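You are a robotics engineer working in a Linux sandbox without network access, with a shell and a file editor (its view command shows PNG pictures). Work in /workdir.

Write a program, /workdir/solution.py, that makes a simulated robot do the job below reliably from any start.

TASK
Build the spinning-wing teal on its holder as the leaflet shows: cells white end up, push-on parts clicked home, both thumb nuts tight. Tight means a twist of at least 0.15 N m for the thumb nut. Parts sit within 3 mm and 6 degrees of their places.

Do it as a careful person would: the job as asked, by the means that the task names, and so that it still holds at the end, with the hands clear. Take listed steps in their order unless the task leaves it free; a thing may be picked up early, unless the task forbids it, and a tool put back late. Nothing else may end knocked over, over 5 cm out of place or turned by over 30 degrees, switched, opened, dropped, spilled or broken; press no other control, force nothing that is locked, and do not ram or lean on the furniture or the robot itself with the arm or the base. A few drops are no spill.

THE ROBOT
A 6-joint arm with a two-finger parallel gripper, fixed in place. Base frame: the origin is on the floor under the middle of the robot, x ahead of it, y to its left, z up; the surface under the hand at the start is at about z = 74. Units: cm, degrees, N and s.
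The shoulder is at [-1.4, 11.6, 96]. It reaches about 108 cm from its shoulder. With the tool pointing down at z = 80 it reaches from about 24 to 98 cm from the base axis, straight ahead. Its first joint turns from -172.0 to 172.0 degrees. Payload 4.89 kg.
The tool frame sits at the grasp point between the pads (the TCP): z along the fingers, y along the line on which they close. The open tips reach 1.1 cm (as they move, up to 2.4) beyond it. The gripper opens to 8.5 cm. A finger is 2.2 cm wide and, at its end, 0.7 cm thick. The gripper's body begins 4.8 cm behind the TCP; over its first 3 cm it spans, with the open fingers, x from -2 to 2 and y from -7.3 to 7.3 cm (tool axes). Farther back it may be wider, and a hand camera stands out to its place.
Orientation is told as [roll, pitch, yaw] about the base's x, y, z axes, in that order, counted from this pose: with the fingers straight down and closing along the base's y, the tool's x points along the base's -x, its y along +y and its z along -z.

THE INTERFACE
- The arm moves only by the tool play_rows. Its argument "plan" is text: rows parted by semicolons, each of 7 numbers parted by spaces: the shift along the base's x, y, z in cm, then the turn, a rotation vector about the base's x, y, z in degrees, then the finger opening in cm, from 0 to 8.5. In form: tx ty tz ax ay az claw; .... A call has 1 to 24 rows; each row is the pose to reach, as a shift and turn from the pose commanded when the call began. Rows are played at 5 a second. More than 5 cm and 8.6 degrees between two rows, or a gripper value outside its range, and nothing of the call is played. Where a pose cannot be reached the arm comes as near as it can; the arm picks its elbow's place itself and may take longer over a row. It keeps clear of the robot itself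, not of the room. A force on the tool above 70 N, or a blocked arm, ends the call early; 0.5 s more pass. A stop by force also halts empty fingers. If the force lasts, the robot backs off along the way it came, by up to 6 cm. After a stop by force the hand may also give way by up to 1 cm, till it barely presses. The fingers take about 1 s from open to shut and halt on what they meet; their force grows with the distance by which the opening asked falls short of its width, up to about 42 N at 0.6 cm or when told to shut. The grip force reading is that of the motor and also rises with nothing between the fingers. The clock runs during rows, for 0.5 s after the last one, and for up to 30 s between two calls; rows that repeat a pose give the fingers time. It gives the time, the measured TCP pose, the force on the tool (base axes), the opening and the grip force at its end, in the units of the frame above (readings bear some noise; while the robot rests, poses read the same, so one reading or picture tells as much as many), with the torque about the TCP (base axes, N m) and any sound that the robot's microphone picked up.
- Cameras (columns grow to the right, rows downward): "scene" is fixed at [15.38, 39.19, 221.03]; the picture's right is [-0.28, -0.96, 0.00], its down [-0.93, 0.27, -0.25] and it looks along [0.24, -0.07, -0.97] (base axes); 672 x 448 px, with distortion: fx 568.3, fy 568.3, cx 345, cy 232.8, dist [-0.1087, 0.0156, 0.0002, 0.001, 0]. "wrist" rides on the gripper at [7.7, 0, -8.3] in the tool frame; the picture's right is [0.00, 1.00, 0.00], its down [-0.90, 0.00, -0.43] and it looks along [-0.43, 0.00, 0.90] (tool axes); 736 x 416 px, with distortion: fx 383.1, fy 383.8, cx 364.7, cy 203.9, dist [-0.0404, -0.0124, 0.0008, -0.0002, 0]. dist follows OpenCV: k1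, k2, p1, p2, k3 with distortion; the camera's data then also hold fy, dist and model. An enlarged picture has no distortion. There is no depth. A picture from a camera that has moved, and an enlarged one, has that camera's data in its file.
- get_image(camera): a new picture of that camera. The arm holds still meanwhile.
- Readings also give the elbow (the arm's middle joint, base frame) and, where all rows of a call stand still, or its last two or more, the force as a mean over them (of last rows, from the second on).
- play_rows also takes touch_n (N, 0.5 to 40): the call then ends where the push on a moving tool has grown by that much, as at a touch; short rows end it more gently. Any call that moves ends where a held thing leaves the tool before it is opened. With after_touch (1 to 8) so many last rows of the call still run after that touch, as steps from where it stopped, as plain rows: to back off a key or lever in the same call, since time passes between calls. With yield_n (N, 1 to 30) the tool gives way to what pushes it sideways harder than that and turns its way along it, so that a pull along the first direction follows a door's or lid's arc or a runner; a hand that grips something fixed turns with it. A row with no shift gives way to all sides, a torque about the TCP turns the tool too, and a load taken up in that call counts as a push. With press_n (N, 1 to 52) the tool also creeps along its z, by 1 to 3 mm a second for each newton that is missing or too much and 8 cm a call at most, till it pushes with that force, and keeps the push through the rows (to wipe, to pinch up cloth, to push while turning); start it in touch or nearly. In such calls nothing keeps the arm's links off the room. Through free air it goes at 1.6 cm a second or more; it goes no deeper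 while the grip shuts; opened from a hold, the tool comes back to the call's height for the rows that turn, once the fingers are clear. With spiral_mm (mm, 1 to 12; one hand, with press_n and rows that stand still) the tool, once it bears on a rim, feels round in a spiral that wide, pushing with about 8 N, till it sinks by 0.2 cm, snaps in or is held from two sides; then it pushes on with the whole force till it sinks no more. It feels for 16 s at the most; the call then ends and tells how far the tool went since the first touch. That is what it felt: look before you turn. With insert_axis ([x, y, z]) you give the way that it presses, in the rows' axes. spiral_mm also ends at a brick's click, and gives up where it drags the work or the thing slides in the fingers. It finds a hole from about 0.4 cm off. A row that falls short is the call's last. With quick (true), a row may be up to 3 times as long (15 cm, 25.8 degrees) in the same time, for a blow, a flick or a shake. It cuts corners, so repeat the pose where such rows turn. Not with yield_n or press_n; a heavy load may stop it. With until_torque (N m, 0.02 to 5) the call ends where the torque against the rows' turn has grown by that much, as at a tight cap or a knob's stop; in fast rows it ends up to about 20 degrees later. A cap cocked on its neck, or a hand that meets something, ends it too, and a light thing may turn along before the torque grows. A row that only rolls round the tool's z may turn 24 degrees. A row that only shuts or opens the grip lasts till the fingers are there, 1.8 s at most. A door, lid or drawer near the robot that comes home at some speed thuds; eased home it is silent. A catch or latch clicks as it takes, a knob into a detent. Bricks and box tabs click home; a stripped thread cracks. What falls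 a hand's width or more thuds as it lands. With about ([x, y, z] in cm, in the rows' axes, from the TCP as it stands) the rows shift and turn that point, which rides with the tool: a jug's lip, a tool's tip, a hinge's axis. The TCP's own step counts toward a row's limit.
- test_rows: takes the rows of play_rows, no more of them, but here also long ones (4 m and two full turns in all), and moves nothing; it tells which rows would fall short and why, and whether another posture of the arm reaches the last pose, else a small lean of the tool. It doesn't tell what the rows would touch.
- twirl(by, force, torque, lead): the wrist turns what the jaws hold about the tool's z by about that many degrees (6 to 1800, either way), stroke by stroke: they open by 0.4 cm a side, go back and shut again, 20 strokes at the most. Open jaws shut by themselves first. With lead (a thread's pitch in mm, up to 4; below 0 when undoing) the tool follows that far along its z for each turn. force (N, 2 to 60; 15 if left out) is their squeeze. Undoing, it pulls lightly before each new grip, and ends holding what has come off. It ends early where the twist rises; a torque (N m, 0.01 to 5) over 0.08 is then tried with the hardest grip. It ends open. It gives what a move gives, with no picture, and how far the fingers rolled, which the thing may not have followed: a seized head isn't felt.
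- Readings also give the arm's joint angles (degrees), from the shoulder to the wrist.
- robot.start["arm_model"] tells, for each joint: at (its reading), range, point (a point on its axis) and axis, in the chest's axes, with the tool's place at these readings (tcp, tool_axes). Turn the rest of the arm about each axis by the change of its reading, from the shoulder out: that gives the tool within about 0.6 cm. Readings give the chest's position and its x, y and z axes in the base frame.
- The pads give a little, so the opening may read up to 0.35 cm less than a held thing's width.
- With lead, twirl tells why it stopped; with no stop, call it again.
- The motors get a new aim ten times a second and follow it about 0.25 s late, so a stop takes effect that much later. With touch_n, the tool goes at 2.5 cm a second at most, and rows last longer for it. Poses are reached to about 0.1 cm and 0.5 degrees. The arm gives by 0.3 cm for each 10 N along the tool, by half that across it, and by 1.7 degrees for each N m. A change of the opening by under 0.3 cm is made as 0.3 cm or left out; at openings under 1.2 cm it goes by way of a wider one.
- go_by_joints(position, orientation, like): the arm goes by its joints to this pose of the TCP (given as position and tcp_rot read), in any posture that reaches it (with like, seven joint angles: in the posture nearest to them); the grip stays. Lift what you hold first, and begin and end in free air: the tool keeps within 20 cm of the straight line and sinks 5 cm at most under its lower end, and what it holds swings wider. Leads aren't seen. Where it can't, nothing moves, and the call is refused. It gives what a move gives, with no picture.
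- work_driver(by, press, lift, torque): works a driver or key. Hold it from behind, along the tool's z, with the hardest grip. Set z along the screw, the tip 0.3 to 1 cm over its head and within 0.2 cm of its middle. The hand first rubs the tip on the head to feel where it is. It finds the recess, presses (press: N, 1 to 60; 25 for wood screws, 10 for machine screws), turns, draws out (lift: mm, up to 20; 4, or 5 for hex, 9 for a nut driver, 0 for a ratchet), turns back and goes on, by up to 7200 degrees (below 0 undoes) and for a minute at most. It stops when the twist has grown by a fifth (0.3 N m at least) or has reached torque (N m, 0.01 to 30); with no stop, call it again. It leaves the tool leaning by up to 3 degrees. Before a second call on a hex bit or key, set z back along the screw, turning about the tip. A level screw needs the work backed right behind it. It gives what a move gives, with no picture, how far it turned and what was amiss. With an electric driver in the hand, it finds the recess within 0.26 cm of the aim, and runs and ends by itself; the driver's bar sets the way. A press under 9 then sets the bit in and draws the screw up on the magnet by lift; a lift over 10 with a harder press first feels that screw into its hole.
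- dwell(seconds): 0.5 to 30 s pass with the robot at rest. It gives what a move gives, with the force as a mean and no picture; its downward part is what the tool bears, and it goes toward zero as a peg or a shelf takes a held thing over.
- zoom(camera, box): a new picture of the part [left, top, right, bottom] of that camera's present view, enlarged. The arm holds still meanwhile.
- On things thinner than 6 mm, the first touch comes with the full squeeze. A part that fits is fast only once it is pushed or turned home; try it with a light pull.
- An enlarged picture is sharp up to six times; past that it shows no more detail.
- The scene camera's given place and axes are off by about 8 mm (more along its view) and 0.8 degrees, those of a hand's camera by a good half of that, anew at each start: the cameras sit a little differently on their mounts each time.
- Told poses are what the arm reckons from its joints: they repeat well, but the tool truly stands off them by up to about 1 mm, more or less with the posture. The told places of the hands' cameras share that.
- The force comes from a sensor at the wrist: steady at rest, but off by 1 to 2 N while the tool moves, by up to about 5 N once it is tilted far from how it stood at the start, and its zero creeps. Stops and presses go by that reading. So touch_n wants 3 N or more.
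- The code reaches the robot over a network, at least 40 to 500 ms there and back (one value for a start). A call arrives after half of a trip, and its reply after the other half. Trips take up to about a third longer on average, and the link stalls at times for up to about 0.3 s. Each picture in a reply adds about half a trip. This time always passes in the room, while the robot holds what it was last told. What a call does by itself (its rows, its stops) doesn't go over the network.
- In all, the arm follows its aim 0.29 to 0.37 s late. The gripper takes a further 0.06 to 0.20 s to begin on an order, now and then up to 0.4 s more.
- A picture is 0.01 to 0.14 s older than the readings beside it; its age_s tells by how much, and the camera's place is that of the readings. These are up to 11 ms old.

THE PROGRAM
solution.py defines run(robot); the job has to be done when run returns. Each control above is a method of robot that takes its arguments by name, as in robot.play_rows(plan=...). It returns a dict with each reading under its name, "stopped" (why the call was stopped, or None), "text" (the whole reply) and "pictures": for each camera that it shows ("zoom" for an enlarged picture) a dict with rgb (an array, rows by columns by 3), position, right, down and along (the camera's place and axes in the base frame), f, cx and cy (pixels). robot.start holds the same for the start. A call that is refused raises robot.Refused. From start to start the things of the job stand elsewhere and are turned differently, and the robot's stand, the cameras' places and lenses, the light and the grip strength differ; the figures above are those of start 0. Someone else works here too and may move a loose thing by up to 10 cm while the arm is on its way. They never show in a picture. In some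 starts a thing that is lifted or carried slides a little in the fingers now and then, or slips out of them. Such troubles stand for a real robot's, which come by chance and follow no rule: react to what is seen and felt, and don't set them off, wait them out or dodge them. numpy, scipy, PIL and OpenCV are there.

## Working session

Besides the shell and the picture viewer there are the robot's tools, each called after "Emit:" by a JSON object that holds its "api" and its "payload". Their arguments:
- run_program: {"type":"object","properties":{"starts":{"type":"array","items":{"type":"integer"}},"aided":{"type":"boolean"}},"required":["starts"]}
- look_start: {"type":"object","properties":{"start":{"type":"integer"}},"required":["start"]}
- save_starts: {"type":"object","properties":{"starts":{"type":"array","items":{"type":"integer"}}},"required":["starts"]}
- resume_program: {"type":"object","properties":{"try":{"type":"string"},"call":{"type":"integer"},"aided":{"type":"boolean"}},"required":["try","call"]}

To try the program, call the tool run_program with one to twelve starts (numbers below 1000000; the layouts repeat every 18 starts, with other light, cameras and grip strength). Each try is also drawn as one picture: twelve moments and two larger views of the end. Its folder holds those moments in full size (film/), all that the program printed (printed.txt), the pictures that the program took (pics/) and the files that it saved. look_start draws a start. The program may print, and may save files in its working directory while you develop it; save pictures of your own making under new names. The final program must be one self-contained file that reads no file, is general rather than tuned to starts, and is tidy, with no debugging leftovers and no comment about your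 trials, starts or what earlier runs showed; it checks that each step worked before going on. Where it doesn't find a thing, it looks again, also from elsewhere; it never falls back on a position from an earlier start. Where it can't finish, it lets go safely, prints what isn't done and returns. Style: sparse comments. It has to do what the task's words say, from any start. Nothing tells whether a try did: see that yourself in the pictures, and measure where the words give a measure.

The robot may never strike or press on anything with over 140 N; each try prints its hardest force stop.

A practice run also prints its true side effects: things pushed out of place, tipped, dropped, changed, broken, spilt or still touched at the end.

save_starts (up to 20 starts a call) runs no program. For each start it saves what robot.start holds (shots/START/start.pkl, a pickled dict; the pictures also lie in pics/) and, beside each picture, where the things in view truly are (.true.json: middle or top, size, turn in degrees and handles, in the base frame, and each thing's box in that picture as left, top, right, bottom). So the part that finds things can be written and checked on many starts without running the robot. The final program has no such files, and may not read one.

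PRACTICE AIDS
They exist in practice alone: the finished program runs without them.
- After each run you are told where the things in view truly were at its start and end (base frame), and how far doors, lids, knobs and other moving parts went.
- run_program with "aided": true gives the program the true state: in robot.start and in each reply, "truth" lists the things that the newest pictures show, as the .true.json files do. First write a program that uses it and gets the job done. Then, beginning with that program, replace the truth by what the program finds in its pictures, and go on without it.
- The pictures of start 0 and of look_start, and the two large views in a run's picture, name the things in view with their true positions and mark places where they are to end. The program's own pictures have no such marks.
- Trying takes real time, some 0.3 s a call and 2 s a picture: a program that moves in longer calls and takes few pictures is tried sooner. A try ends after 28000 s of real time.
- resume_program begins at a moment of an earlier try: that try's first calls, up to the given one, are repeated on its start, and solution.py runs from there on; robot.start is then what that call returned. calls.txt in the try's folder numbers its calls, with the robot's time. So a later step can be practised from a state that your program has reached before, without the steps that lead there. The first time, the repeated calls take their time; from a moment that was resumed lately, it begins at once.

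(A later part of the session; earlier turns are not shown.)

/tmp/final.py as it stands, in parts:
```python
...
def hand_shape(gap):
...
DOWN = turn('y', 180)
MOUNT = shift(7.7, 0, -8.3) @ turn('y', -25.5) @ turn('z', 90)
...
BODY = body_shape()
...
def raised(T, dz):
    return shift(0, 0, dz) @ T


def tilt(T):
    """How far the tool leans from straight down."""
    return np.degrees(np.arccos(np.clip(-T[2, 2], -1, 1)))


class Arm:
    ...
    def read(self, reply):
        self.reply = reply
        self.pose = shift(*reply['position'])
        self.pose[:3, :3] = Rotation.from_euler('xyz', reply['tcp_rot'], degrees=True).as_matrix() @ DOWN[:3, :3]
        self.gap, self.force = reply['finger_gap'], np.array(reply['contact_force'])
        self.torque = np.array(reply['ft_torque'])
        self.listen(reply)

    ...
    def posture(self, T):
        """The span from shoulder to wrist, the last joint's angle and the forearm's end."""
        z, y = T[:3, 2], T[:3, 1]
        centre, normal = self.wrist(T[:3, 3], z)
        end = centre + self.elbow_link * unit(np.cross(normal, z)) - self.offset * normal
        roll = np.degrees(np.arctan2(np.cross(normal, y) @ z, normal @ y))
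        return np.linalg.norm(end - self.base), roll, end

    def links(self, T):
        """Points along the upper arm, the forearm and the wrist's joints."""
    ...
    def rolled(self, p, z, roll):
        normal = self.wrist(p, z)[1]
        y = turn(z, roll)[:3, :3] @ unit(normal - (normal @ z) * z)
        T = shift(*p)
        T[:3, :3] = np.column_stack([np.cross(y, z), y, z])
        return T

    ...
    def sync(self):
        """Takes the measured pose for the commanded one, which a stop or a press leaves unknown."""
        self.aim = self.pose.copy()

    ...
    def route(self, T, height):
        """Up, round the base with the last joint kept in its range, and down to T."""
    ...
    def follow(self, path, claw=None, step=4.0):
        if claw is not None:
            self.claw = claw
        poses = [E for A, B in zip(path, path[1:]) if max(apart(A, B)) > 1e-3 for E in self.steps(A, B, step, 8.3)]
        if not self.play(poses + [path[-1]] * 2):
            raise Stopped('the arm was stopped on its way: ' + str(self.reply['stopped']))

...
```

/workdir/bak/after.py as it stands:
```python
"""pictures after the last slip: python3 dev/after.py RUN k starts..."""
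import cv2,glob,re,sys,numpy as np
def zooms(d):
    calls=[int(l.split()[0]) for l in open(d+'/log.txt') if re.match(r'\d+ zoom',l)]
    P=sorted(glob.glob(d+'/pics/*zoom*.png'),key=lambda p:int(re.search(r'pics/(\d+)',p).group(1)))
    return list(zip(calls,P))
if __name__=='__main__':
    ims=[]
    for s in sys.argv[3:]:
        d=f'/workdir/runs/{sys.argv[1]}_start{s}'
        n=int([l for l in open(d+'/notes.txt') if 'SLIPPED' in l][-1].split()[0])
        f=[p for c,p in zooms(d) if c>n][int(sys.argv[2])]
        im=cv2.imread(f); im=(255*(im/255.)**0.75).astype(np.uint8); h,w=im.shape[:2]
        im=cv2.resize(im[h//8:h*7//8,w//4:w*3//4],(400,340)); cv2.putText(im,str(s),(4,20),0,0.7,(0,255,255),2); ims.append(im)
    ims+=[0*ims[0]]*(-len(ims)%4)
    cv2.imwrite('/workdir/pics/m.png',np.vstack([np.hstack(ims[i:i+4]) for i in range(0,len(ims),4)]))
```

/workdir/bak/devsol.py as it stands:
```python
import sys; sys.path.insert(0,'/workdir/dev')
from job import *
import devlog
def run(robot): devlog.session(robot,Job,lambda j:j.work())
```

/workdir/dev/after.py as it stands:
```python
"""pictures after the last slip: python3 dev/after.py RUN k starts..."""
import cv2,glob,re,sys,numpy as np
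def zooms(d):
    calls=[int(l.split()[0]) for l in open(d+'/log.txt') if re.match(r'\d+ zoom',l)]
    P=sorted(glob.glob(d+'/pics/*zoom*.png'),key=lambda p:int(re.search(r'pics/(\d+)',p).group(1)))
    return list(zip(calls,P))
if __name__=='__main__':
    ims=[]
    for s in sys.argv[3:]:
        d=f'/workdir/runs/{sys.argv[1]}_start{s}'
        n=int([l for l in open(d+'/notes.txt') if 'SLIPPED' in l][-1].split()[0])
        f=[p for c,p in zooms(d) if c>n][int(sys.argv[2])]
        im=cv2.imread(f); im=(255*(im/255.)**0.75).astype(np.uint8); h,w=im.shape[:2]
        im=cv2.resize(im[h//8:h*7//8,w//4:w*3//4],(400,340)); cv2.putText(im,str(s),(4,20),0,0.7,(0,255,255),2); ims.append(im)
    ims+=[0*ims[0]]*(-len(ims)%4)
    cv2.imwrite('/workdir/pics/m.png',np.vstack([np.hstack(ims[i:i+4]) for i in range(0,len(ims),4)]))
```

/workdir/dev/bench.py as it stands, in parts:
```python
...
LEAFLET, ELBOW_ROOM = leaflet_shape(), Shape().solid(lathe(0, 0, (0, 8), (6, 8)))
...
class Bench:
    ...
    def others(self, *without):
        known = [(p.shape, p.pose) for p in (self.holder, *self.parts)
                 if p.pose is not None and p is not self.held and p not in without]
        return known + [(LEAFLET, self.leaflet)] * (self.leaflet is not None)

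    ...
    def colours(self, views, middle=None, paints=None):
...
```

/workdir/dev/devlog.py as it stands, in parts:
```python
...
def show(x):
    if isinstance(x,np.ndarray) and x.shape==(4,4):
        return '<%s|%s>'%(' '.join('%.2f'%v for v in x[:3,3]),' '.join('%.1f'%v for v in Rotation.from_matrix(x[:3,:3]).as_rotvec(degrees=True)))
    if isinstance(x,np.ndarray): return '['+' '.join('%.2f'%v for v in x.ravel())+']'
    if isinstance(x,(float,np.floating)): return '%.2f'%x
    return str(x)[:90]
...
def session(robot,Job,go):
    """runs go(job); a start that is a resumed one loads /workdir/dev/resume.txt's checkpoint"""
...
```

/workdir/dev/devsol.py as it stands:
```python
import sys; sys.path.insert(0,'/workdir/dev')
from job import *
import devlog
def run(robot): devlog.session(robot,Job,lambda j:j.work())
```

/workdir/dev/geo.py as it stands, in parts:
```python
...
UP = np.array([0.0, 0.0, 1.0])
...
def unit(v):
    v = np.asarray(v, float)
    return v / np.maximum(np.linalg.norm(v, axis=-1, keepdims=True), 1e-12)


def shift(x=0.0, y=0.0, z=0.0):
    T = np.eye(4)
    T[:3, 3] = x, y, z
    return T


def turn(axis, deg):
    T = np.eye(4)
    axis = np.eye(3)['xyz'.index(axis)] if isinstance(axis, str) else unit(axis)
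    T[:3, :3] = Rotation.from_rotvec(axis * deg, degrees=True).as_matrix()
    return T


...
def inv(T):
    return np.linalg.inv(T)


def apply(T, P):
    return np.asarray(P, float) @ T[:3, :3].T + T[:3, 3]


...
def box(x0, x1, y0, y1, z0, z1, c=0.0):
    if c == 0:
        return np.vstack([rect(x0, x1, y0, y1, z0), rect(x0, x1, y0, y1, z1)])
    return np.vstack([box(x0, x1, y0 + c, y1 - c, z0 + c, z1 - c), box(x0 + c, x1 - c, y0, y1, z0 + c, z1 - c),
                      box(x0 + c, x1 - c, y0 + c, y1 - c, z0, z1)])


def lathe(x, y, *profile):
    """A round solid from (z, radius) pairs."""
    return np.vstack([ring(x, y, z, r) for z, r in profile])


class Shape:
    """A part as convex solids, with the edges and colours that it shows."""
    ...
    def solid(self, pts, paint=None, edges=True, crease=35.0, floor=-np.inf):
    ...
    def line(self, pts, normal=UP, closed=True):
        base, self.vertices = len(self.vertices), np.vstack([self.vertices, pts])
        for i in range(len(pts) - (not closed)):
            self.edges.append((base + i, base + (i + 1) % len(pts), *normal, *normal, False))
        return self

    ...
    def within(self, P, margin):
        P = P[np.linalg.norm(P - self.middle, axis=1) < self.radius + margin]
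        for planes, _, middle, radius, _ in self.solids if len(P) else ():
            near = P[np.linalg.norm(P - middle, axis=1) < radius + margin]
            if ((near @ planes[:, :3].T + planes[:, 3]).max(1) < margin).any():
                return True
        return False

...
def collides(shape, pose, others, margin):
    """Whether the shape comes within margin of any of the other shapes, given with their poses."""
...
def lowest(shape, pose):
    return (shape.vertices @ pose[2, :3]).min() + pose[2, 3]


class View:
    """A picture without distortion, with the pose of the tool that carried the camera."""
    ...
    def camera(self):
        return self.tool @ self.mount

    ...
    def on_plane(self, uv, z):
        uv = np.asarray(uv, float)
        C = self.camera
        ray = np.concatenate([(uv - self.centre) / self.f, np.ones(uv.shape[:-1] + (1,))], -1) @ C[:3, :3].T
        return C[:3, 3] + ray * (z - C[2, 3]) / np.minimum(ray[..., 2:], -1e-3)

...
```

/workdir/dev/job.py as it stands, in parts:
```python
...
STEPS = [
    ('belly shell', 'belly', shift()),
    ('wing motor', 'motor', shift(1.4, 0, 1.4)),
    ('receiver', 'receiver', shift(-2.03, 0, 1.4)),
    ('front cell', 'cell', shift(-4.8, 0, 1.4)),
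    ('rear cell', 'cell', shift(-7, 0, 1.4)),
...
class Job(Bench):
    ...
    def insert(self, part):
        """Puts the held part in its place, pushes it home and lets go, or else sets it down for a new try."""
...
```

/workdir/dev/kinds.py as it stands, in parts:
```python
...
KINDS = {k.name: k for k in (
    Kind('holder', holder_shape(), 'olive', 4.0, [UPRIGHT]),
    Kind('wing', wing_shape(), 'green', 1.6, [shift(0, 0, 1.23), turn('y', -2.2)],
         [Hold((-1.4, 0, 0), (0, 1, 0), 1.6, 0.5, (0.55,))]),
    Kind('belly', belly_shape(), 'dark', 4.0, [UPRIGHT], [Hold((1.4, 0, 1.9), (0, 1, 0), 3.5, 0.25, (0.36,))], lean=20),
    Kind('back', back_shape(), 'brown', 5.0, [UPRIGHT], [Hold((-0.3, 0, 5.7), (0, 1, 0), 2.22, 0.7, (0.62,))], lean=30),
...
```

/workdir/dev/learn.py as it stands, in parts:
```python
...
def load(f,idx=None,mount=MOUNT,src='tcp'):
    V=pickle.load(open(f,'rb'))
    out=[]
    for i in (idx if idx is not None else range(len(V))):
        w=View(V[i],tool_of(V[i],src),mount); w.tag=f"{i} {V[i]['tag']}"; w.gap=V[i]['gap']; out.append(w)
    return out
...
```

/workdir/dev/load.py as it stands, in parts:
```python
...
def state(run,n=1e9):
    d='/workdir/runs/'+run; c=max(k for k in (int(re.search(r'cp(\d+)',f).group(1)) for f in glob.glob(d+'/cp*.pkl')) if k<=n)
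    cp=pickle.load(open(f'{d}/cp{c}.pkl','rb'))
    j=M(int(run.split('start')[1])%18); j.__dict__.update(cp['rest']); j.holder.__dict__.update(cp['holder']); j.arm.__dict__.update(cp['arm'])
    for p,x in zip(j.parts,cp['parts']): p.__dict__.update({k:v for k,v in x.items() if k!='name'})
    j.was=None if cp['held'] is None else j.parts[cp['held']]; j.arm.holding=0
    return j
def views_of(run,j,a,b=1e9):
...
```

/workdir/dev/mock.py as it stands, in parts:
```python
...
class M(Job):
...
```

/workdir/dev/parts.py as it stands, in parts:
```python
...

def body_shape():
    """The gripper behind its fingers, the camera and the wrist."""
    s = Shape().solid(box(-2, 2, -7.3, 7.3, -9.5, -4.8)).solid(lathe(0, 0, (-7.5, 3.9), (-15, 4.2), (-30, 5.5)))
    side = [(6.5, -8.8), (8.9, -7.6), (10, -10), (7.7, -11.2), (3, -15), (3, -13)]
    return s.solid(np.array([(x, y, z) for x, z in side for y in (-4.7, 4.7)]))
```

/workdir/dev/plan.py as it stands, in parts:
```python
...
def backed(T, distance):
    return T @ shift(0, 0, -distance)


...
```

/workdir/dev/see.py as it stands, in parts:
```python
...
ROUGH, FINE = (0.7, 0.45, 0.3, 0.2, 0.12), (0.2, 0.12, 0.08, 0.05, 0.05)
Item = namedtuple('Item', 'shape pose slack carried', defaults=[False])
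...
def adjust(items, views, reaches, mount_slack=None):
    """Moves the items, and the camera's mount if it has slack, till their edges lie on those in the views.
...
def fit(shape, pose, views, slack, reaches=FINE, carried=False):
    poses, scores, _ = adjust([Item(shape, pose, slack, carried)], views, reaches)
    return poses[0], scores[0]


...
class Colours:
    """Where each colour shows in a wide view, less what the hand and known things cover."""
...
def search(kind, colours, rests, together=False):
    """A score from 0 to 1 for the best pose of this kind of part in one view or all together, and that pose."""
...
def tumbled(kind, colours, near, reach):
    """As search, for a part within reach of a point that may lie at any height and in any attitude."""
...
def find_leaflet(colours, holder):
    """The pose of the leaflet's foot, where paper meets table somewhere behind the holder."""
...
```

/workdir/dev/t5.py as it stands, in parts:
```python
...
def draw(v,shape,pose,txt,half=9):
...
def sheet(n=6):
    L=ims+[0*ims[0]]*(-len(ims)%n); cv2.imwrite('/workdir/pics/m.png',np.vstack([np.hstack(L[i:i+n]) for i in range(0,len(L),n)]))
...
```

```bash
cd /workdir; cat > /tmp/t132.py <<'E'
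import sys; sys.path.insert(0,'/workdir/dev')
from load import *
import t5
d='/workdir/runs/037_start132/pics/'
F=sorted(glob.glob(d+'*zoom.png'),key=lambda p:int(re.search(r'pics/(\d+)',p).group(1)))
def V(f,mount,gap=8.5):
    pic=json.load(open(f[:-3]+'json')); pic['rgb']=cv2.imread(f)[:,:,::-1].copy()
    told=shift(*pic['position']); told[:3,:3]=Rotation.from_matrix(np.column_stack([pic['right'],pic['down'],pic['along']])).as_matrix()
    tool=told@inv(MOUNT); tool[:3,3]-=(0.1,0.1,0.04)
    return View(pic,tool,mount,[(hand_shape(gap),tool)])
j=M(6); views=[V(f,MOUNT.copy()) for f in F[6:10]]
print([v.camera[:3,3].round() for v in views])
pads = Item(views[0].blockers[0][0], shift(), [0.005] * 6, True)
H=shift(66.8,9,74)@turn('z',180)
poses,sc,mount=adjust([Item(j.holder.shape,H,(2,2,.1,.15,.15,5)),pads],views,(1.2,1.0,0.8)+ROUGH+FINE,(0.6, 0.6, 0.8, 0.7, 0.7, 0.7))
print(sc,devlog.show(poses[0]),devlog.show(inv(MOUNT)@mount))
j.holder.pose=poses[0]; j.duck=poses[0]@shift(2.2,0,4)
for p in j.parts[:10]: p.pose=j.duck@p.seat; p.built=True
j.leaflet=find_leaflet([Colours(V(f,mount),(64,9)) for f in F[:6]],poses[0])[1]; print('leaf',devlog.show(j.leaflet))
k=KINDS['head']; v=V(F[-1],mount)
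sc,pose=search(k,[Colours(v,(76,-1))],k.looks); pose,sc=fit(k.shape,pose,[v],k.slack); print(sc,devlog.show(pose),apply(pose,k.shape.middle))
print('tool in head',devlog.show(inv(pose)@v.tool),'tool',devlog.show(v.tool),tilt(v.tool))
for dd in (8,6.5,5):
    T=v.tool@shift(0,0,dd); print(dd,devlog.show(inv(pose)@T),T[:3,3],lowest(hand_shape(8.5),T),lowest(hand_shape(7.8),T),j.arm.posture(T)[:2])
T=v.tool@shift(0,0,8)
for name,o in [('head',[(k.shape,pose)]),('duck',j.others()[:-1]),('leaf',j.others()[-1:])]:
    print(name,next((m for m in np.arange(-.5,4,.1) if collides(hand_shape(8.5),T,o,m)),None),next((m for m in np.arange(-.5,4,.1) if collides(BODY,T,o,m)),None),next((m for m in np.arange(5,14,.1) if any(s.within(apply(inv(at),j.arm.links(T)),m) for s,at in o)),None))
t5.draw(v,k.shape,pose,'h'); 
for f in F[-15:-13]+F[-3:]: print(f[-12:],devlog.show(V(f,mount).tool))
pickle.dump((mount,pose,j.leaflet,j.holder.pose),open('/tmp/s132.pkl','wb'))
E
python3 /tmp/t132.py; ls runs/037_start132/film
```

```text
[array([ 66.,   9., 102.]), array([ 64.,  20., 100.]), array([ 66.,  -2., 100.]), array([55.,  9., 99.])]
[np.float64(0.7850043995604039), np.float64(0.8684960329548347)] <66.69 8.87 74.00|-0.0 -0.1 -180.0> <-0.00 0.03 0.11|0.1 -0.0 -0.1>
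leaf <83.19 11.87 74.00|0.0 0.0 0.0>
0.8224902921287993 <79.02 -1.91 75.39|36.1 -102.0 -102.0> [75.66270329 -1.38107513 75.54610395]
tool in head <2.22 8.32 4.29|76.6 76.1 -64.2> tool <74.91 -0.03 83.89|158.5 -71.1 10.4> 9.091069200051185
8 <2.21 0.44 2.94|76.6 76.1 -64.2> [75.43972336 -1.1843783  75.99201861] 74.54276658443585 74.29403272284453 (np.float64(56.67813043305915), np.float64(-141.44029683214825))
6.5 <2.22 1.92 3.19|76.6 76.1 -64.2> [75.34127131 -0.96878807 77.47317628] 76.0239242551585 75.77519039356719 (np.float64(56.68316065001606), np.float64(-141.27003398619283))
5 <2.22 3.40 3.44|76.6 76.1 -64.2> [75.24281926 -0.75319784 78.95433395] 77.50508192588114 77.25634806428982 (np.float64(56.727947362563256), np.float64(-141.09918412053156))
head 0.3999999999999998 3.499999999999999 None
duck 1.3999999999999995 1.0999999999999996 10.79999999999998
leaf 2.1999999999999993 1.7999999999999994 None
390_zoom.png <74.44 8.91 92.86|-0.1 179.3 0.2>
477_zoom.png <75.03 0.09 84.02|158.9 -70.6 9.9>
535_zoom.png <74.96 -0.03 83.92|159.1 -70.5 10.0>
540_zoom.png <74.93 0.04 83.95|158.8 -70.4 10.4>
545_zoom.png <74.91 -0.03 83.89|158.5 -71.1 10.4>
00_0s.png
01_47s.png
02_107s.png
03_140s.png
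04_202s.png
05_287s.png
06_401s.png
07_560s.png
08_768s.png
09_897s.png
10_1049s.png
11_1168s.png
```

```bash
cd /workdir; python3 -c "
import cv2,numpy as np
a=cv2.imread('runs/037_start132/film/10_1049s.png'); print(a.shape); h,w=a.shape[:2]
cv2.imwrite('pics/m.png',cv2.resize((255*(a[int(h*.1):int(h*.75),int(w*.35):int(w*.85)]/255.)**.7).astype(np.uint8),None,fx=1000/(w*.5),fy=1000/(w*.5),interpolation=cv2.INTER_CUBIC))"; grep -h "head" runs/034_*/notes.txt | grep pick | cut -c1-120 | head -40
```

```text
(400, 640, 3)
58 pick head -0.20 <-0.09 -0.01 -0.01|0.1 0.0 0.0> [0.50 -0.60 0.50]
450 pick head 0.00 <-0.00 -0.07 -0.10|0.1 -0.3 -0.0> [0.00 1.20 3.20]
466 pick head -0.04 <0.05 -0.05 -0.03|0.2 -0.1 -0.3> [-0.40 -0.10 0.40]
421 pick head 0.01 <-0.03 -0.03 -0.05|0.1 -0.1 -0.4> [-0.10 -0.10 0.60]
437 pick head -0.03 <0.04 -0.05 -0.20|0.2 0.1 -0.1> [1.10 -0.20 2.20]
453 pick head -0.04 <-0.01 0.03 -0.01|-0.1 0.1 0.3> [0.40 0.00 0.60]
396 pick head 0.00 <-0.05 -0.03 -0.04|-0.2 -0.3 0.0> [-0.10 -0.10 0.50]
413 pick head -0.03 <0.02 -0.02 -0.03|-0.0 -0.2 0.1> [-1.90 -2.00 -3.00]
429 pick head -0.03 <-0.05 -0.03 -0.04|-0.1 0.1 0.2> [-0.10 0.30 0.50]
26 pick head 0.00 <-0.02 0.04 -0.03|0.0 0.2 -0.0> [0.40 -0.20 0.10]
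428 pick head -0.02 <-0.04 0.11 0.06|-0.3 0.1 -0.1> [0.00 0.10 0.10]
372 pick head 0.01 <-0.03 0.03 -0.04|0.1 -0.1 0.2> [-0.40 -0.60 1.00]
388 pick head 0.01 <-0.00 -0.02 -0.06|-0.0 0.1 0.2> [-1.20 -0.30 -1.60]
404 pick head -0.03 <-0.06 -0.02 -0.00|0.2 -0.0 -0.2> [-0.40 -0.60 0.70]
381 pick head -0.03 <-0.05 -0.02 -0.08|0.3 -0.0 0.0> [-0.20 -0.20 2.60]
397 pick head 0.02 <-0.01 -0.02 -0.09|0.1 0.2 -0.2> [-2.00 -0.40 3.30]
415 pick head -0.03 <0.03 0.04 0.01|-0.4 -0.1 -0.1> [-0.30 -0.20 0.60]
388 pick head -0.16 <-0.03 0.02 -0.02|-0.1 0.2 -0.1> [-0.70 -0.30 -0.40]
405 pick head -0.02 <-0.03 -0.03 -0.02|-0.1 -0.1 -0.3> [2.30 2.20 3.40]
422 pick head -0.02 <0.01 -0.03 -0.02|0.2 -0.0 -0.1> [-0.10 0.50 0.70]
47 pick head 0.02 <0.05 -0.01 -0.03|-0.0 0.0 -0.1> [-0.30 -0.80 0.30]
453 pick head 0.02 <-0.01 0.04 -0.05|0.1 -0.4 -0.3> [0.00 -1.40 0.90]
469 pick head 0.06 <-0.06 0.01 0.02|0.1 -0.3 0.0> [2.20 -3.20 -0.70]
485 pick head -0.03 <0.04 0.04 -0.02|0.1 0.3 -0.3> [0.30 -1.80 0.20]
410 pick head 0.02 <0.04 0.02 -0.12|0.1 -0.1 0.3> [-1.60 1.60 3.10]
429 pick head -0.02 <0.03 0.01 0.02|0.1 0.1 -0.1> [0.80 -0.70 0.30]
475 pick head -0.20 <-0.06 -0.05 -0.02|-0.2 0.3 -0.2> [-0.70 0.00 0.20]
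491 pick head -0.03 <0.07 -0.04 0.00|0.2 -0.5 0.2> [0.80 0.40 -0.60]
507 pick head -0.02 <0.06 -0.01 -0.01|0.0 -0.3 0.4> [-0.30 -0.20 0.60]
441 pick head 0.02 <0.01 -0.09 0.01|-0.2 0.2 -0.2> [0.30 0.10 1.60]
457 pick head -0.04 <0.06 0.00 -0.09|-0.1 -0.1 -0.1> [0.60 0.60 5.50]
473 pick head -0.04 <-0.02 0.02 -0.02|-0.0 0.4 0.0> [0.10 0.20 1.00]
36 pick head -0.03 <-0.01 0.06 -0.06|0.1 0.1 0.1> [2.10 -1.80 4.70]
446 pick head -0.02 <0.01 0.03 0.01|-0.2 0.0 -0.0> [-0.10 0.00 2.00]
```

View /workdir/pics/m.png

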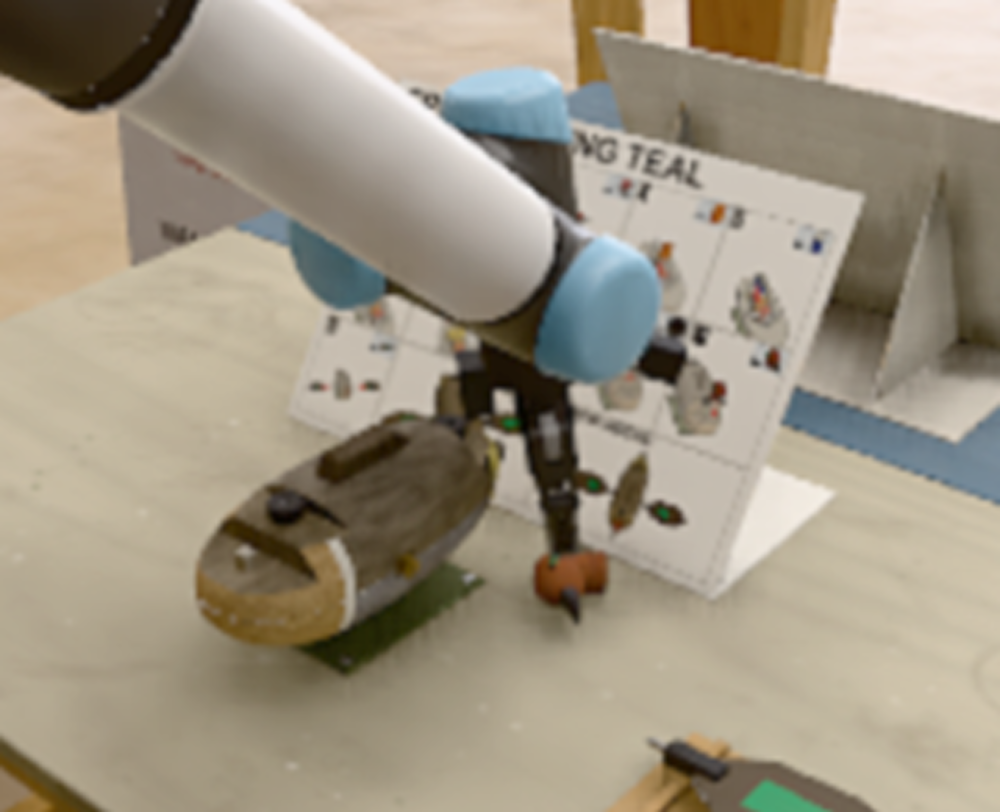

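```bash
cd /workdir; cat > solution.py <<'E'
import sys; sys.path.insert(0,'/workdir/dev')
from job import *
import devlog
from devlog import show
def P4(p,r):
    T=shift(*p); T[:3,:3]=Rotation.from_rotvec(r,degrees=True).as_matrix(); return T
def go(j):
    arm=j.arm; L=shift(83.19,11.87,74)
    def gap(): return next((round(m,1) for m in np.arange(-2,8,.1) if collides(BODY,arm.pose,[(LEAFLET,L)],m)),None)
    pre=P4((74.91,-0.03,83.89),(158.5,-71.1,10.4)); T=pre@shift(0,0,8)
    arm.follow(arm.route(pre,100),8.5)
    arm.line(backed(T,4),1.5,rest=0); r=arm.line(T,0.5,touch_n=6)
    print('approach',r,arm.reply['stopped'],show(inv(T)@arm.pose),arm.force,arm.torque,gap(),arm.reply['joint angles'])
    for name,B in (('same',raised(T,1.5)),('high',raised(T,8)),('cam to +x',arm.rolled(np.array([72,-1.2,78.]),-UP,170)),('side',arm.rolled(np.array([72,-1.2,79.]),-UP,-100))):
        arm.line(shift(-3,0,3)@arm.pose); arm.follow(arm.route(shift(-3)@B,90)); arm.line(shift(-1)@B,rest=3)
        r=arm.line(shift(12)@B,0.3,touch_n=4); print(name,r,arm.reply['stopped'],show(arm.pose),arm.force,arm.torque,gap())
    arm.line(shift(-5,0,5)@arm.pose)
def run(robot): devlog.session(robot,Job,go)
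E
```

```text
(no output)
```

Emit:
{"api": "run_program", "payload": {"starts": [132]}}

```text
start 132: the program ran to its end; ended at 96 s after 28 calls; force stops 0; side effects: none; picture: runs/038_start132/film.png
truly, at the start (base frame, cm): battery cell middle [57.6, 14.0, 75.6], turned 23.0 degrees; battery cell middle [60.1, 56.3, 75.6], turned -78.0 degrees; teal tail middle [50.8, 13.2, 74.4], turned 113.0 degrees; back shell middle [68.6, 42.1, 77.2], turned -180.0 degrees; belly shell middle [56.1, 25.5, 78.5], turned 179.0 degrees; wing motor middle [60.3, 0.2, 76.2], turned -117.0 degrees; battery bridge middle [52.0, 53.4, 74.5], turned 17.0 degrees; remote receiver middle [45.8, -8.5, 74.6], turned 125.0 degrees; thumb nut middle [76.3, 51.5, 74.7], turned 112.0 degrees; thumb nut middle [45.3, 42.6, 74.7], turned 28.0 degrees; teal head middle [75.5, 7.7, 75.7], turned -142.0 degrees; decoy wing middle [54.3, -24.0, 76.0], turned 0.0 degrees; decoy wing middle [65.3, -24.0, 76.0], turned 0.0 degrees
truly, at the end (base frame, cm): battery cell middle [57.6, 14.0, 75.6], turned 23.0 degrees; battery cell middle [60.1, 56.3, 75.6], turned -78.0 degrees; teal tail middle [50.8, 13.2, 74.4], turned 113.0 degrees; back shell middle [68.6, 42.1, 77.2], turned -180.0 degrees; belly shell middle [56.1, 25.5, 78.5], turned 179.0 degrees; wing motor middle [60.3, 0.2, 76.2], turned -117.0 degrees; battery bridge middle [52.0, 53.4, 74.5], turned 17.0 degrees; remote receiver middle [45.8, -8.5, 74.6], turned 125.0 degrees; thumb nut middle [76.3, 51.5, 74.7], turned 112.0 degrees; thumb nut middle [45.3, 42.6, 74.7], turned 28.0 degrees; teal head middle [75.5, 7.7, 75.7], turned -142.0 degrees; decoy wing middle [54.3, -24.0, 76.0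], turned 0.0 degrees; decoy wing middle [65.3, -24.0, 76.0], turned 0.0 degrees; leaflet middle [93.5, 12.6, 87.3], turned -87.0 degrees
approach True None <-0.01 0.04 -0.02|0.0 -0.2 0.2> [ 0.  -0.5  0.6] [0.09 0.01 0.05] 1.8 [-9.5, 43.2, 0.0, 92.3, 140.5, 97.4, -141.3]
same False stopped in row 20: the force on the tool changed by as much as was asked; the commanded pose now lies on the row's line, as far along as the tool got <79.68 -1.25 77.49|158.5 -71.4 10.3> [-0.1 -0.4  0.6] [ 0.06 -0.01  0.03] -1.7
high False stopped in row 11: the force on the tool changed by as much as was asked; the commanded pose now lies on the row's line, as far along as the tool got <84.00 -1.13 84.03|158.6 -70.5 10.3> [-0.2 -0.2  0.1] [ 0.04 -0.01  0.05] -2.0
cam to +x False stopped in row 16: the force on the tool changed by as much as was asked; the commanded pose now lies on the row's line, as far along as the tool got <82.23 -1.19 78.00|179.9 -4.6 0.5> [-0.2  0.2  0. ] [-0.02 -0.03  0.05] -2.0
side False stopped in row 13: the force on the tool changed by as much as was asked; the commanded pose now lies on the row's line, as far along as the tool got <81.27 -1.21 78.96|-123.9 129.9 0.1> [-0.1  0.1  0.2] [ 0.   -0.02  0.05] -2.0
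```

```bash
cd /workdir; cat > solution.py <<'E'
import sys; sys.path.insert(0,'/workdir/dev')
from job import *
import devlog,pickle
from devlog import show
def run(robot):
    class R: pass
    r=R(); r.start=dict(pickle.load(open('/workdir/shots/6/start.pkl','rb'))); r.start.update({k:v for k,v in robot.start.items() if k not in('pictures','arm_model')})
    r.play_rows=robot.play_rows; r.zoom=robot.zoom
    arm=Arm(r); mount,head,leaf,H=pickle.load(open('/tmp/s132.pkl','rb')); arm.mount=mount
    duck=H@shift(2.2,0,4); O=[(KINDS[k].shape,duck@s) for n,k,s in STEPS[:10]]
    def gap(S,O): return next((round(m,1) for m in np.arange(-2,8,.1) if collides(S,arm.pose,O,m)),None)
    pre=arm.pose.copy(); T=pre@shift(0,0,8); print(show(pre),arm.gap)
    arm.line(backed(T,4),1.5,rest=0); ok=arm.line(T,0.5,touch_n=6)
    print(ok,arm.reply['stopped'],show(inv(T)@arm.pose),arm.force,arm.torque,gap(BODY,O),gap(hand_shape(8.5),O))
    robot.zoom(camera='wrist',box=[0,0,736,416]); robot.get_image(camera='scene')
    for k in range(3):
        arm.line(arm.aim@shift(0,0,0.1),rest=3); print(show(inv(T)@arm.pose),'tool f',show(arm.pose[:3,:3].T@arm.force),'t',show(arm.pose[:3,:3].T@arm.torque*100))
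    arm.line(pre,1.0)
E
```

```text
(no output)
```

Emit:
{"api": "resume_program", "payload": {"try": "037_start132", "call": 492}}

```text
start 132: the program ran to its end; ended at 1171 s after 8 calls; force stops 0; side effects: none; picture: runs/039_start132/film.png
truly, at the start (base frame, cm): battery cell middle [57.6, 14.0, 75.6], turned 23.0 degrees; battery cell middle [60.1, 56.3, 75.6], turned -78.0 degrees; teal tail middle [50.8, 13.2, 74.4], turned 113.0 degrees; back shell middle [68.6, 42.1, 77.2], turned -180.0 degrees; belly shell middle [56.1, 25.5, 78.5], turned 179.0 degrees; wing motor middle [60.3, 0.2, 76.2], turned -117.0 degrees; battery bridge middle [52.0, 53.4, 74.5], turned 17.0 degrees; remote receiver middle [45.8, -8.5, 74.6], turned 125.0 degrees; thumb nut middle [76.3, 51.5, 74.7], turned 112.0 degrees; thumb nut middle [45.3, 42.6, 74.7], turned 28.0 degrees; teal head middle [75.5, 7.7, 75.7], turned -142.0 degrees; decoy wing middle [54.3, -24.0, 76.0], turned 0.0 degrees; decoy wing middle [65.3, -24.0, 76.0], turned 0.0 degrees
truly, at the end (base frame, cm): teal tail middle [77.0, 9.1, 81.5], turned 179.0 degrees; back shell middle [64.9, 9.0, 85.2], turned 180.0 degrees; belly shell middle [64.6, 9.0, 82.5], turned -180.0 degrees; thumb nut middle [74.6, 9.1, 85.2], turned 26.0 degrees; thumb nut middle [58.0, 9.0, 86.4], turned -27.0 degrees; teal head middle [75.9, -1.3, 75.7], turned -139.0 degrees; decoy wing middle [54.3, -24.0, 76.0], turned 0.0 degrees; decoy wing middle [65.3, -24.0, 76.0], turned 0.0 degrees; leaflet middle [92.3, 12.5, 87.3], turned -89.0 degrees
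<75.07 0.14 83.90|158.4 -71.2 10.4> 8.53
False stopped in row 9: the force on the tool changed by as much as was asked; the commanded pose now lies on the row's line, as far along as the tool got <0.14 -0.05 -1.04|0.3 -0.4 -0.0> [-0.7 -0.4  0. ] [ 0.03 -0.11  0.03] 1.3 1.5
<0.15 -0.06 -0.99|0.3 -0.4 -0.0> tool f [0.64 1.15 -0.97] t [16.22 -8.60 -2.04]
<0.12 -0.05 -0.92|0.3 -0.6 -0.0> tool f [0.91 0.94 -1.45] t [13.04 -12.69 -1.71]
<0.14 -0.02 -0.85|0.4 -0.7 -0.0> tool f [1.53 1.25 -2.77] t [18.59 -26.48 -1.48]
```

```bash
cd /workdir; cat > solution.py <<'E'
import sys; sys.path.insert(0,'/workdir/dev')
from job import *
import devlog,pickle
from devlog import show
def go(j):
    arm=j.arm; out=[]; cam=j.arm.robot.start['pictures']['scene']
    C=np.column_stack([cam['right'],cam['down'],cam['along']]); c=np.array(cam['position'])
    p=np.array([62,45,125.]); z=unit(np.cross(p-c,[1,-0.3,0])); z*=np.sign(z[1])
    for roll in (0,90,-90):
        T=shift(*p); x=unit(p-c); x=unit(x-(x@z)*z); T[:3,:3]=np.column_stack([x,np.cross(z,x),z]); T=T@turn('z',roll)
        try:
            r=arm.robot.go_by_joints(position=[float(k) for k in p],orientation=[float(k) for k in Rotation.from_matrix(T[:3,:3]@DOWN[:3,:3].T).as_euler('xyz',degrees=True)])
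        except Exception as e: print(e); continue
        arm.read(r); arm.sync(); Q=(apply(arm.pose,(0,0,-11))-c)@C; u=cam['f']*Q[:2]/Q[2]+[cam['cx'],cam['cy']]
        pic=arm.robot.zoom(camera='scene',box=[int(u[0]-120),int(u[1]-80),int(u[0]+120),int(u[1]+80)])['pictures']['zoom']; out.append((arm.pose.copy(),pic))
    pickle.dump(out,open('/tmp/body.pkl','wb'))
def run(robot): devlog.session(robot,Job,go)
E
cat > /tmp/c.py <<'E'
import sys; sys.path.insert(0,'/workdir/dev')
from load import *
mount,head,leaf,H=pickle.load(open('/tmp/s132.pkl','rb')); duck=H@shift(2.2,0,4)
T=P4((75.07,0.14,83.90),(158.4,-71.2,10.4))@shift(0.14,-0.05,7.0)
for n,k,s in STEPS[:10]:
    P=apply(inv(T)@duck@s,KINDS[k].shape.skin); r=np.hypot(P[:,0],P[:,1]); i=np.argsort(r)[:6]
    if r.min()<7.5: print(n,P[i].round(1).tolist(),r[i].round(1))
E
python3 /tmp/c.py
```

```text
belly shell [[-4.7, -1.8, -5.8], [-4.8, -1.8, -5.5], [-4.8, -1.8, -5.3], [-4.7, -2.2, -5.9], [-4.9, -1.8, -5.2], [-4.7, -2.1, -5.7]] [5.1 5.1 5.2 5.2 5.2 5.2]
battery bridge [[-6.9, -0.7, -8.1], [-7.0, -0.7, -7.7], [-7.0, -0.7, -7.4], [-7.0, -1.0, -8.1], [-7.1, -0.7, -7.0], [-7.2, -0.4, -8.1]] [7.  7.  7.1 7.1 7.1 7.2]
back shell [[-4.7, -1.9, -6.9], [-4.7, -1.9, -7.2], [-4.7, -1.9, -7.3], [-4.7, -1.9, -6.5], [-4.5, -2.4, -7.1], [-4.5, -2.4, -6.8]] [5.  5.  5.  5.1 5.1 5.1]
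rear thumb nut [[-5.8, -4.4, -10.1], [-5.8, -4.4, -9.8], [-5.6, -4.7, -10.1], [-5.9, -4.4, -9.6], [-5.6, -4.7, -9.8], [-6.1, -4.2, -10.1]] [7.3 7.3 7.3 7.3 7.3 7.4]
```

Emit:
{"api": "run_program", "payload": {"starts": [0]}}

```text
start 0: the program ran to its end; ended at 16 s after 6 calls; force stops 0; side effects: none; picture: runs/040_start0/film.png
truly, at the start (base frame, cm): battery cell middle [47.8, 23.0, 75.6], turned -154.0 degrees; battery cell middle [43.1, 47.4, 75.6], turned -53.0 degrees; teal tail middle [74.8, 35.1, 74.4], turned -8.0 degrees; back shell middle [73.6, 50.7, 77.2], turned 172.0 degrees; belly shell middle [55.8, 34.7, 78.5], turned -178.0 degrees; wing motor middle [74.5, 23.7, 76.2], turned -14.0 degrees; battery bridge middle [71.2, 62.7, 74.5], turned -67.0 degrees; remote receiver middle [69.7, 2.3, 74.6], turned -139.0 degrees; thumb nut middle [47.7, 58.5, 74.7], turned 144.0 degrees; thumb nut middle [44.7, 64.1, 74.7], turned -7.0 degrees; teal head middle [56.7, 4.8, 75.7], turned 74.0 degrees; decoy wing middle [49.3, -14.0, 76.0], turned 0.0 degrees; decoy wing middle [60.3, -14.0, 76.0], turned 0.0 degrees
truly, at the end (base frame, cm): battery cell middle [47.8, 23.0, 75.6], turned -154.0 degrees; battery cell middle [43.1, 47.4, 75.6], turned -53.0 degrees; teal tail middle [74.8, 35.1, 74.4], turned -8.0 degrees; back shell middle [73.6, 50.7, 77.2], turned 172.0 degrees; belly shell middle [55.8, 34.7, 78.5], turned -178.0 degrees; battery bridge middle [71.2, 62.7, 74.5], turned -67.0 degrees; remote receiver middle [69.7, 2.3, 74.6], turned -139.0 degrees; thumb nut middle [47.7, 58.5, 74.7], turned 144.0 degrees; thumb nut middle [44.7, 64.1, 74.7], turned -7.0 degrees; teal head middle [56.7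, 4.8, 75.7], turned 74.0 degrees; decoy wing middle [49.3, -14.0, 76.0], turned 0.0 degrees; decoy wing middle [60.3, -14.0, 76.0], turned 0.0 degrees
```

```bash
cd /workdir; cp dev/devsol.py solution.py; cat > /tmp/b.py <<'E'
import sys; sys.path.insert(0,'/workdir/dev')
from load import *
ims=[]
for T,pic in pickle.load(open('/tmp/body.pkl','rb')):
    C=shift(*pic['position']); C[:3,:3]=np.column_stack([pic['right'],pic['down'],pic['along']])
    e=apply(inv(T),C[:3,3]); ax=0 if abs(e[1])>abs(e[0]) else 1
    z,u=np.meshgrid(np.arange(-28,4,1/30),np.arange(-12,12,1/30)); P=np.zeros(z.shape+(3,)); P[...,2]=z; P[...,ax]=u
    Q=apply(inv(C)@T,P); uv=(pic['f']*Q[...,:2]/Q[...,2:]+[pic['cx'],pic['cy']]).astype(np.float32)
    im=cv2.remap(pic['rgb'][:,:,::-1].copy(),uv[...,0],uv[...,1],cv2.INTER_CUBIC); im=(255*(im/255.)**0.55).astype(np.uint8)
    for S in (BODY,hand_shape(8.5)):
        for s in S.solids: cv2.polylines(im,[cv2.convexHull(np.int32((s.points[:,[2,ax]]+[28,12])*30))],True,(255,0,255),1)
    cv2.putText(im,'xy'[ax],(5,25),0,1,(0,255,255),2); ims.append(im)
print(len(ims)); cv2.imwrite('/workdir/pics/m.png',np.vstack(ims[:2]))
E
python3 /tmp/b.py
```

```text
3
```

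View /workdir/pics/m.png

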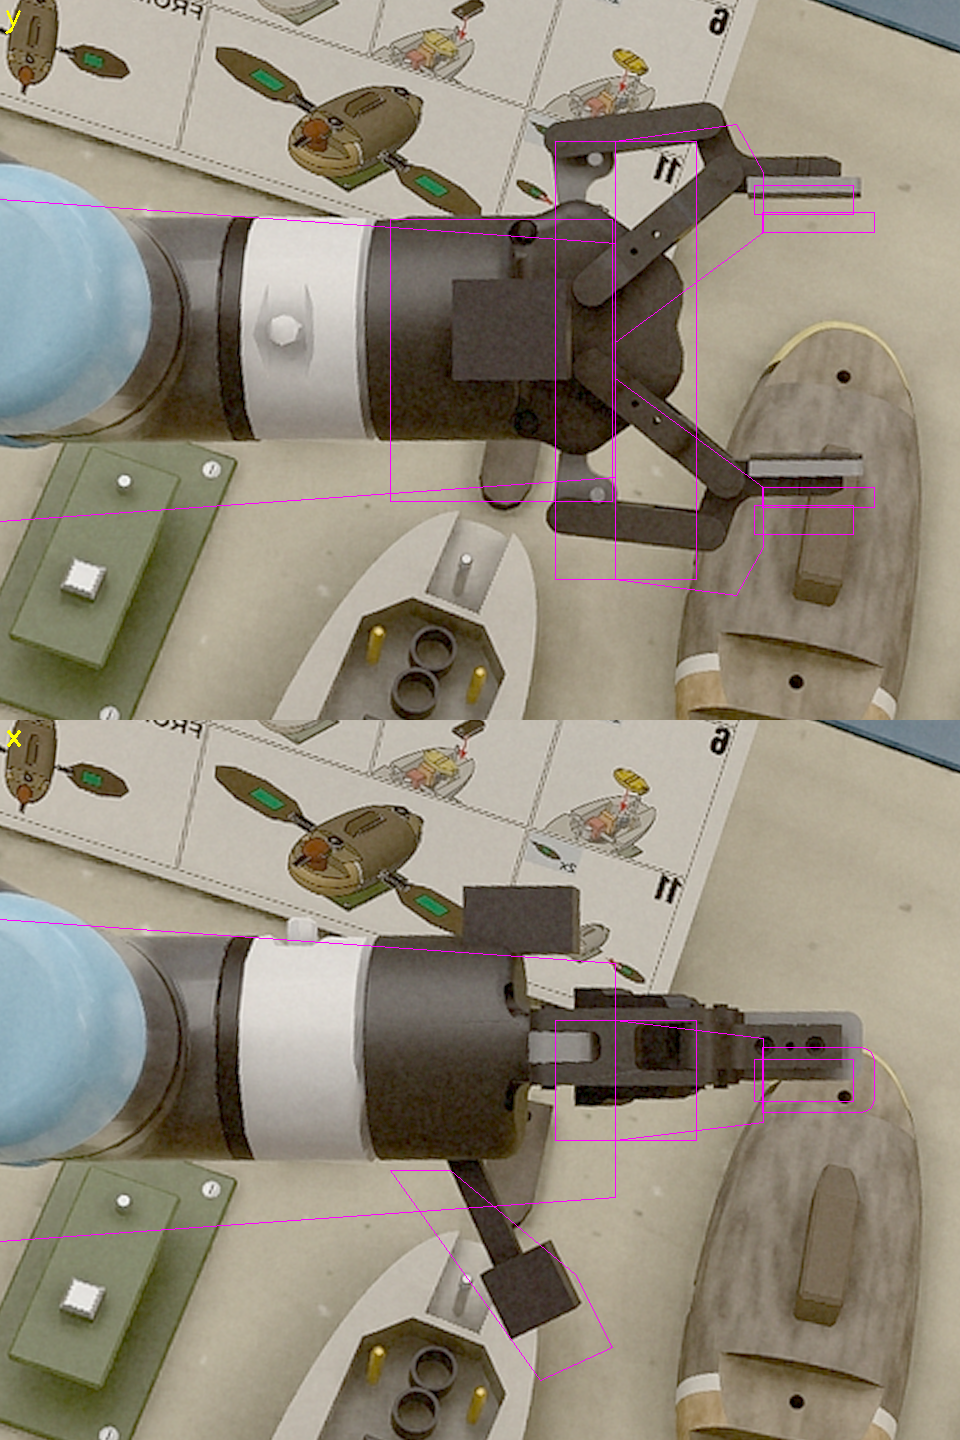

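```bash
cd /workdir; cat dev/ed.py
python3 - <<'E'
import sys; sys.path.insert(0,'/workdir/dev')
from ed import *
import os; os.chdir('/workdir/dev')
s=open('parts.py').read(); i=s.index('def body_shape')
s=s[:i]+'''def body_shape():
    """The gripper behind its fingers, the wrist, the camera and the box across from it."""
    s = Shape().solid(box(-2, 2, -7.4, 7.4, -9.5, -4.8)).solid(lathe(0, 0, (-8, 2.6), (-9.8, 3.8), (-15, 4.2), (-30, 5.5)))
    side = [(6.4, -9), (8.5, -8), (9.8, -10.5), (7.6, -11.7), (3.5, -13), (3.5, -11)]
    return s.solid(np.array([(x, y, z) for x, z in side for y in (-3.7, 3.7)])).solid(box(-5.5, -3, -1.8, 1.8, -12.2, -7.9))
'''
open('parts.py','w').write(s)
E
cat > dev/t6.py <<'E'
"""tumbled() on the close views after the last slip"""
from t5 import *
for s in sys.argv[2:]:
    run=f'{sys.argv[1]}_start{s}'; l=[l for l in open(f'/workdir/runs/{run}/notes.txt') if 'SLIPPED' in l][-1]; n=int(l.split()[0])
    j=state(run,n); p=next(p for p in j.parts if p.name in l); p.pose=None
    N=[int(l.split()[0]) for l in open(f'/workdir/runs/{run}/notes.txt') if ' inspect ' in l and int(l.split()[0])>n]
    print(s,p.name,N)
    if not N: continue
    V=views_of(run,j,n,N[0])[-2:]
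    for v in V: v.blockers+=j.others()
    near=V[0].on_plane(V[0].size/2,77); see.note=lambda *a:None
    t=time.time(); sc,pose=tumbled(p.kind,j.colours(V,near[:2],p.shape.paints),near,10)
    print(s,p.name,len(V),'%.1fs'%(time.time()-t),'%.2f'%sc,devlog.show(None if pose is None else inv(j.duck)@pose))
    for v in V: draw(v,p.shape,pose,'%s %.2f'%(s,sc))
sheet()
E
python3 dev/t6.py 036 110 111 113 114 115 116 117 118 119 120 121
```

```text
def edit(f,*pairs):
    f='/workdir/dev/'+f; s=open(f).read()
    for a,b in zip(pairs[::2],pairs[1::2]):
        assert a in s,(f,a)
        s=s.replace(a,b)
    open(f,'w').write(s)
def between(f,a,b,new):
    f='/workdir/dev/'+f; s=open(f).read(); i=s.index(a); j=s.index(b,i) if b else len(s)
    open(f,'w').write(s[:i]+new+s[j:])
110 wing motor []
111 wing motor []
113 wing motor [83, 83]
113 wing motor 2 0.1s 0.00 None
114 battery bridge []
115 belly shell []
116 front cell [424, 424, 456, 456]
116 front cell 2 1.4s 0.26 <7.37 2.18 -0.45|-55.9 51.6 9.6>
117 front cell [206, 206]
117 front cell 2 2.3s 0.63 <5.18 9.52 -3.19|-12.3 94.4 -61.0>
118 front thumb nut [446, 446, 463, 463, 495, 495, 528, 528, 560, 560, 592, 592]
118 front thumb nut 2 1.5s 0.47 <9.75 -8.89 -3.57|-27.0 17.8 72.3>
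119 wing motor []
120 wing motor []
121 belly shell []
```

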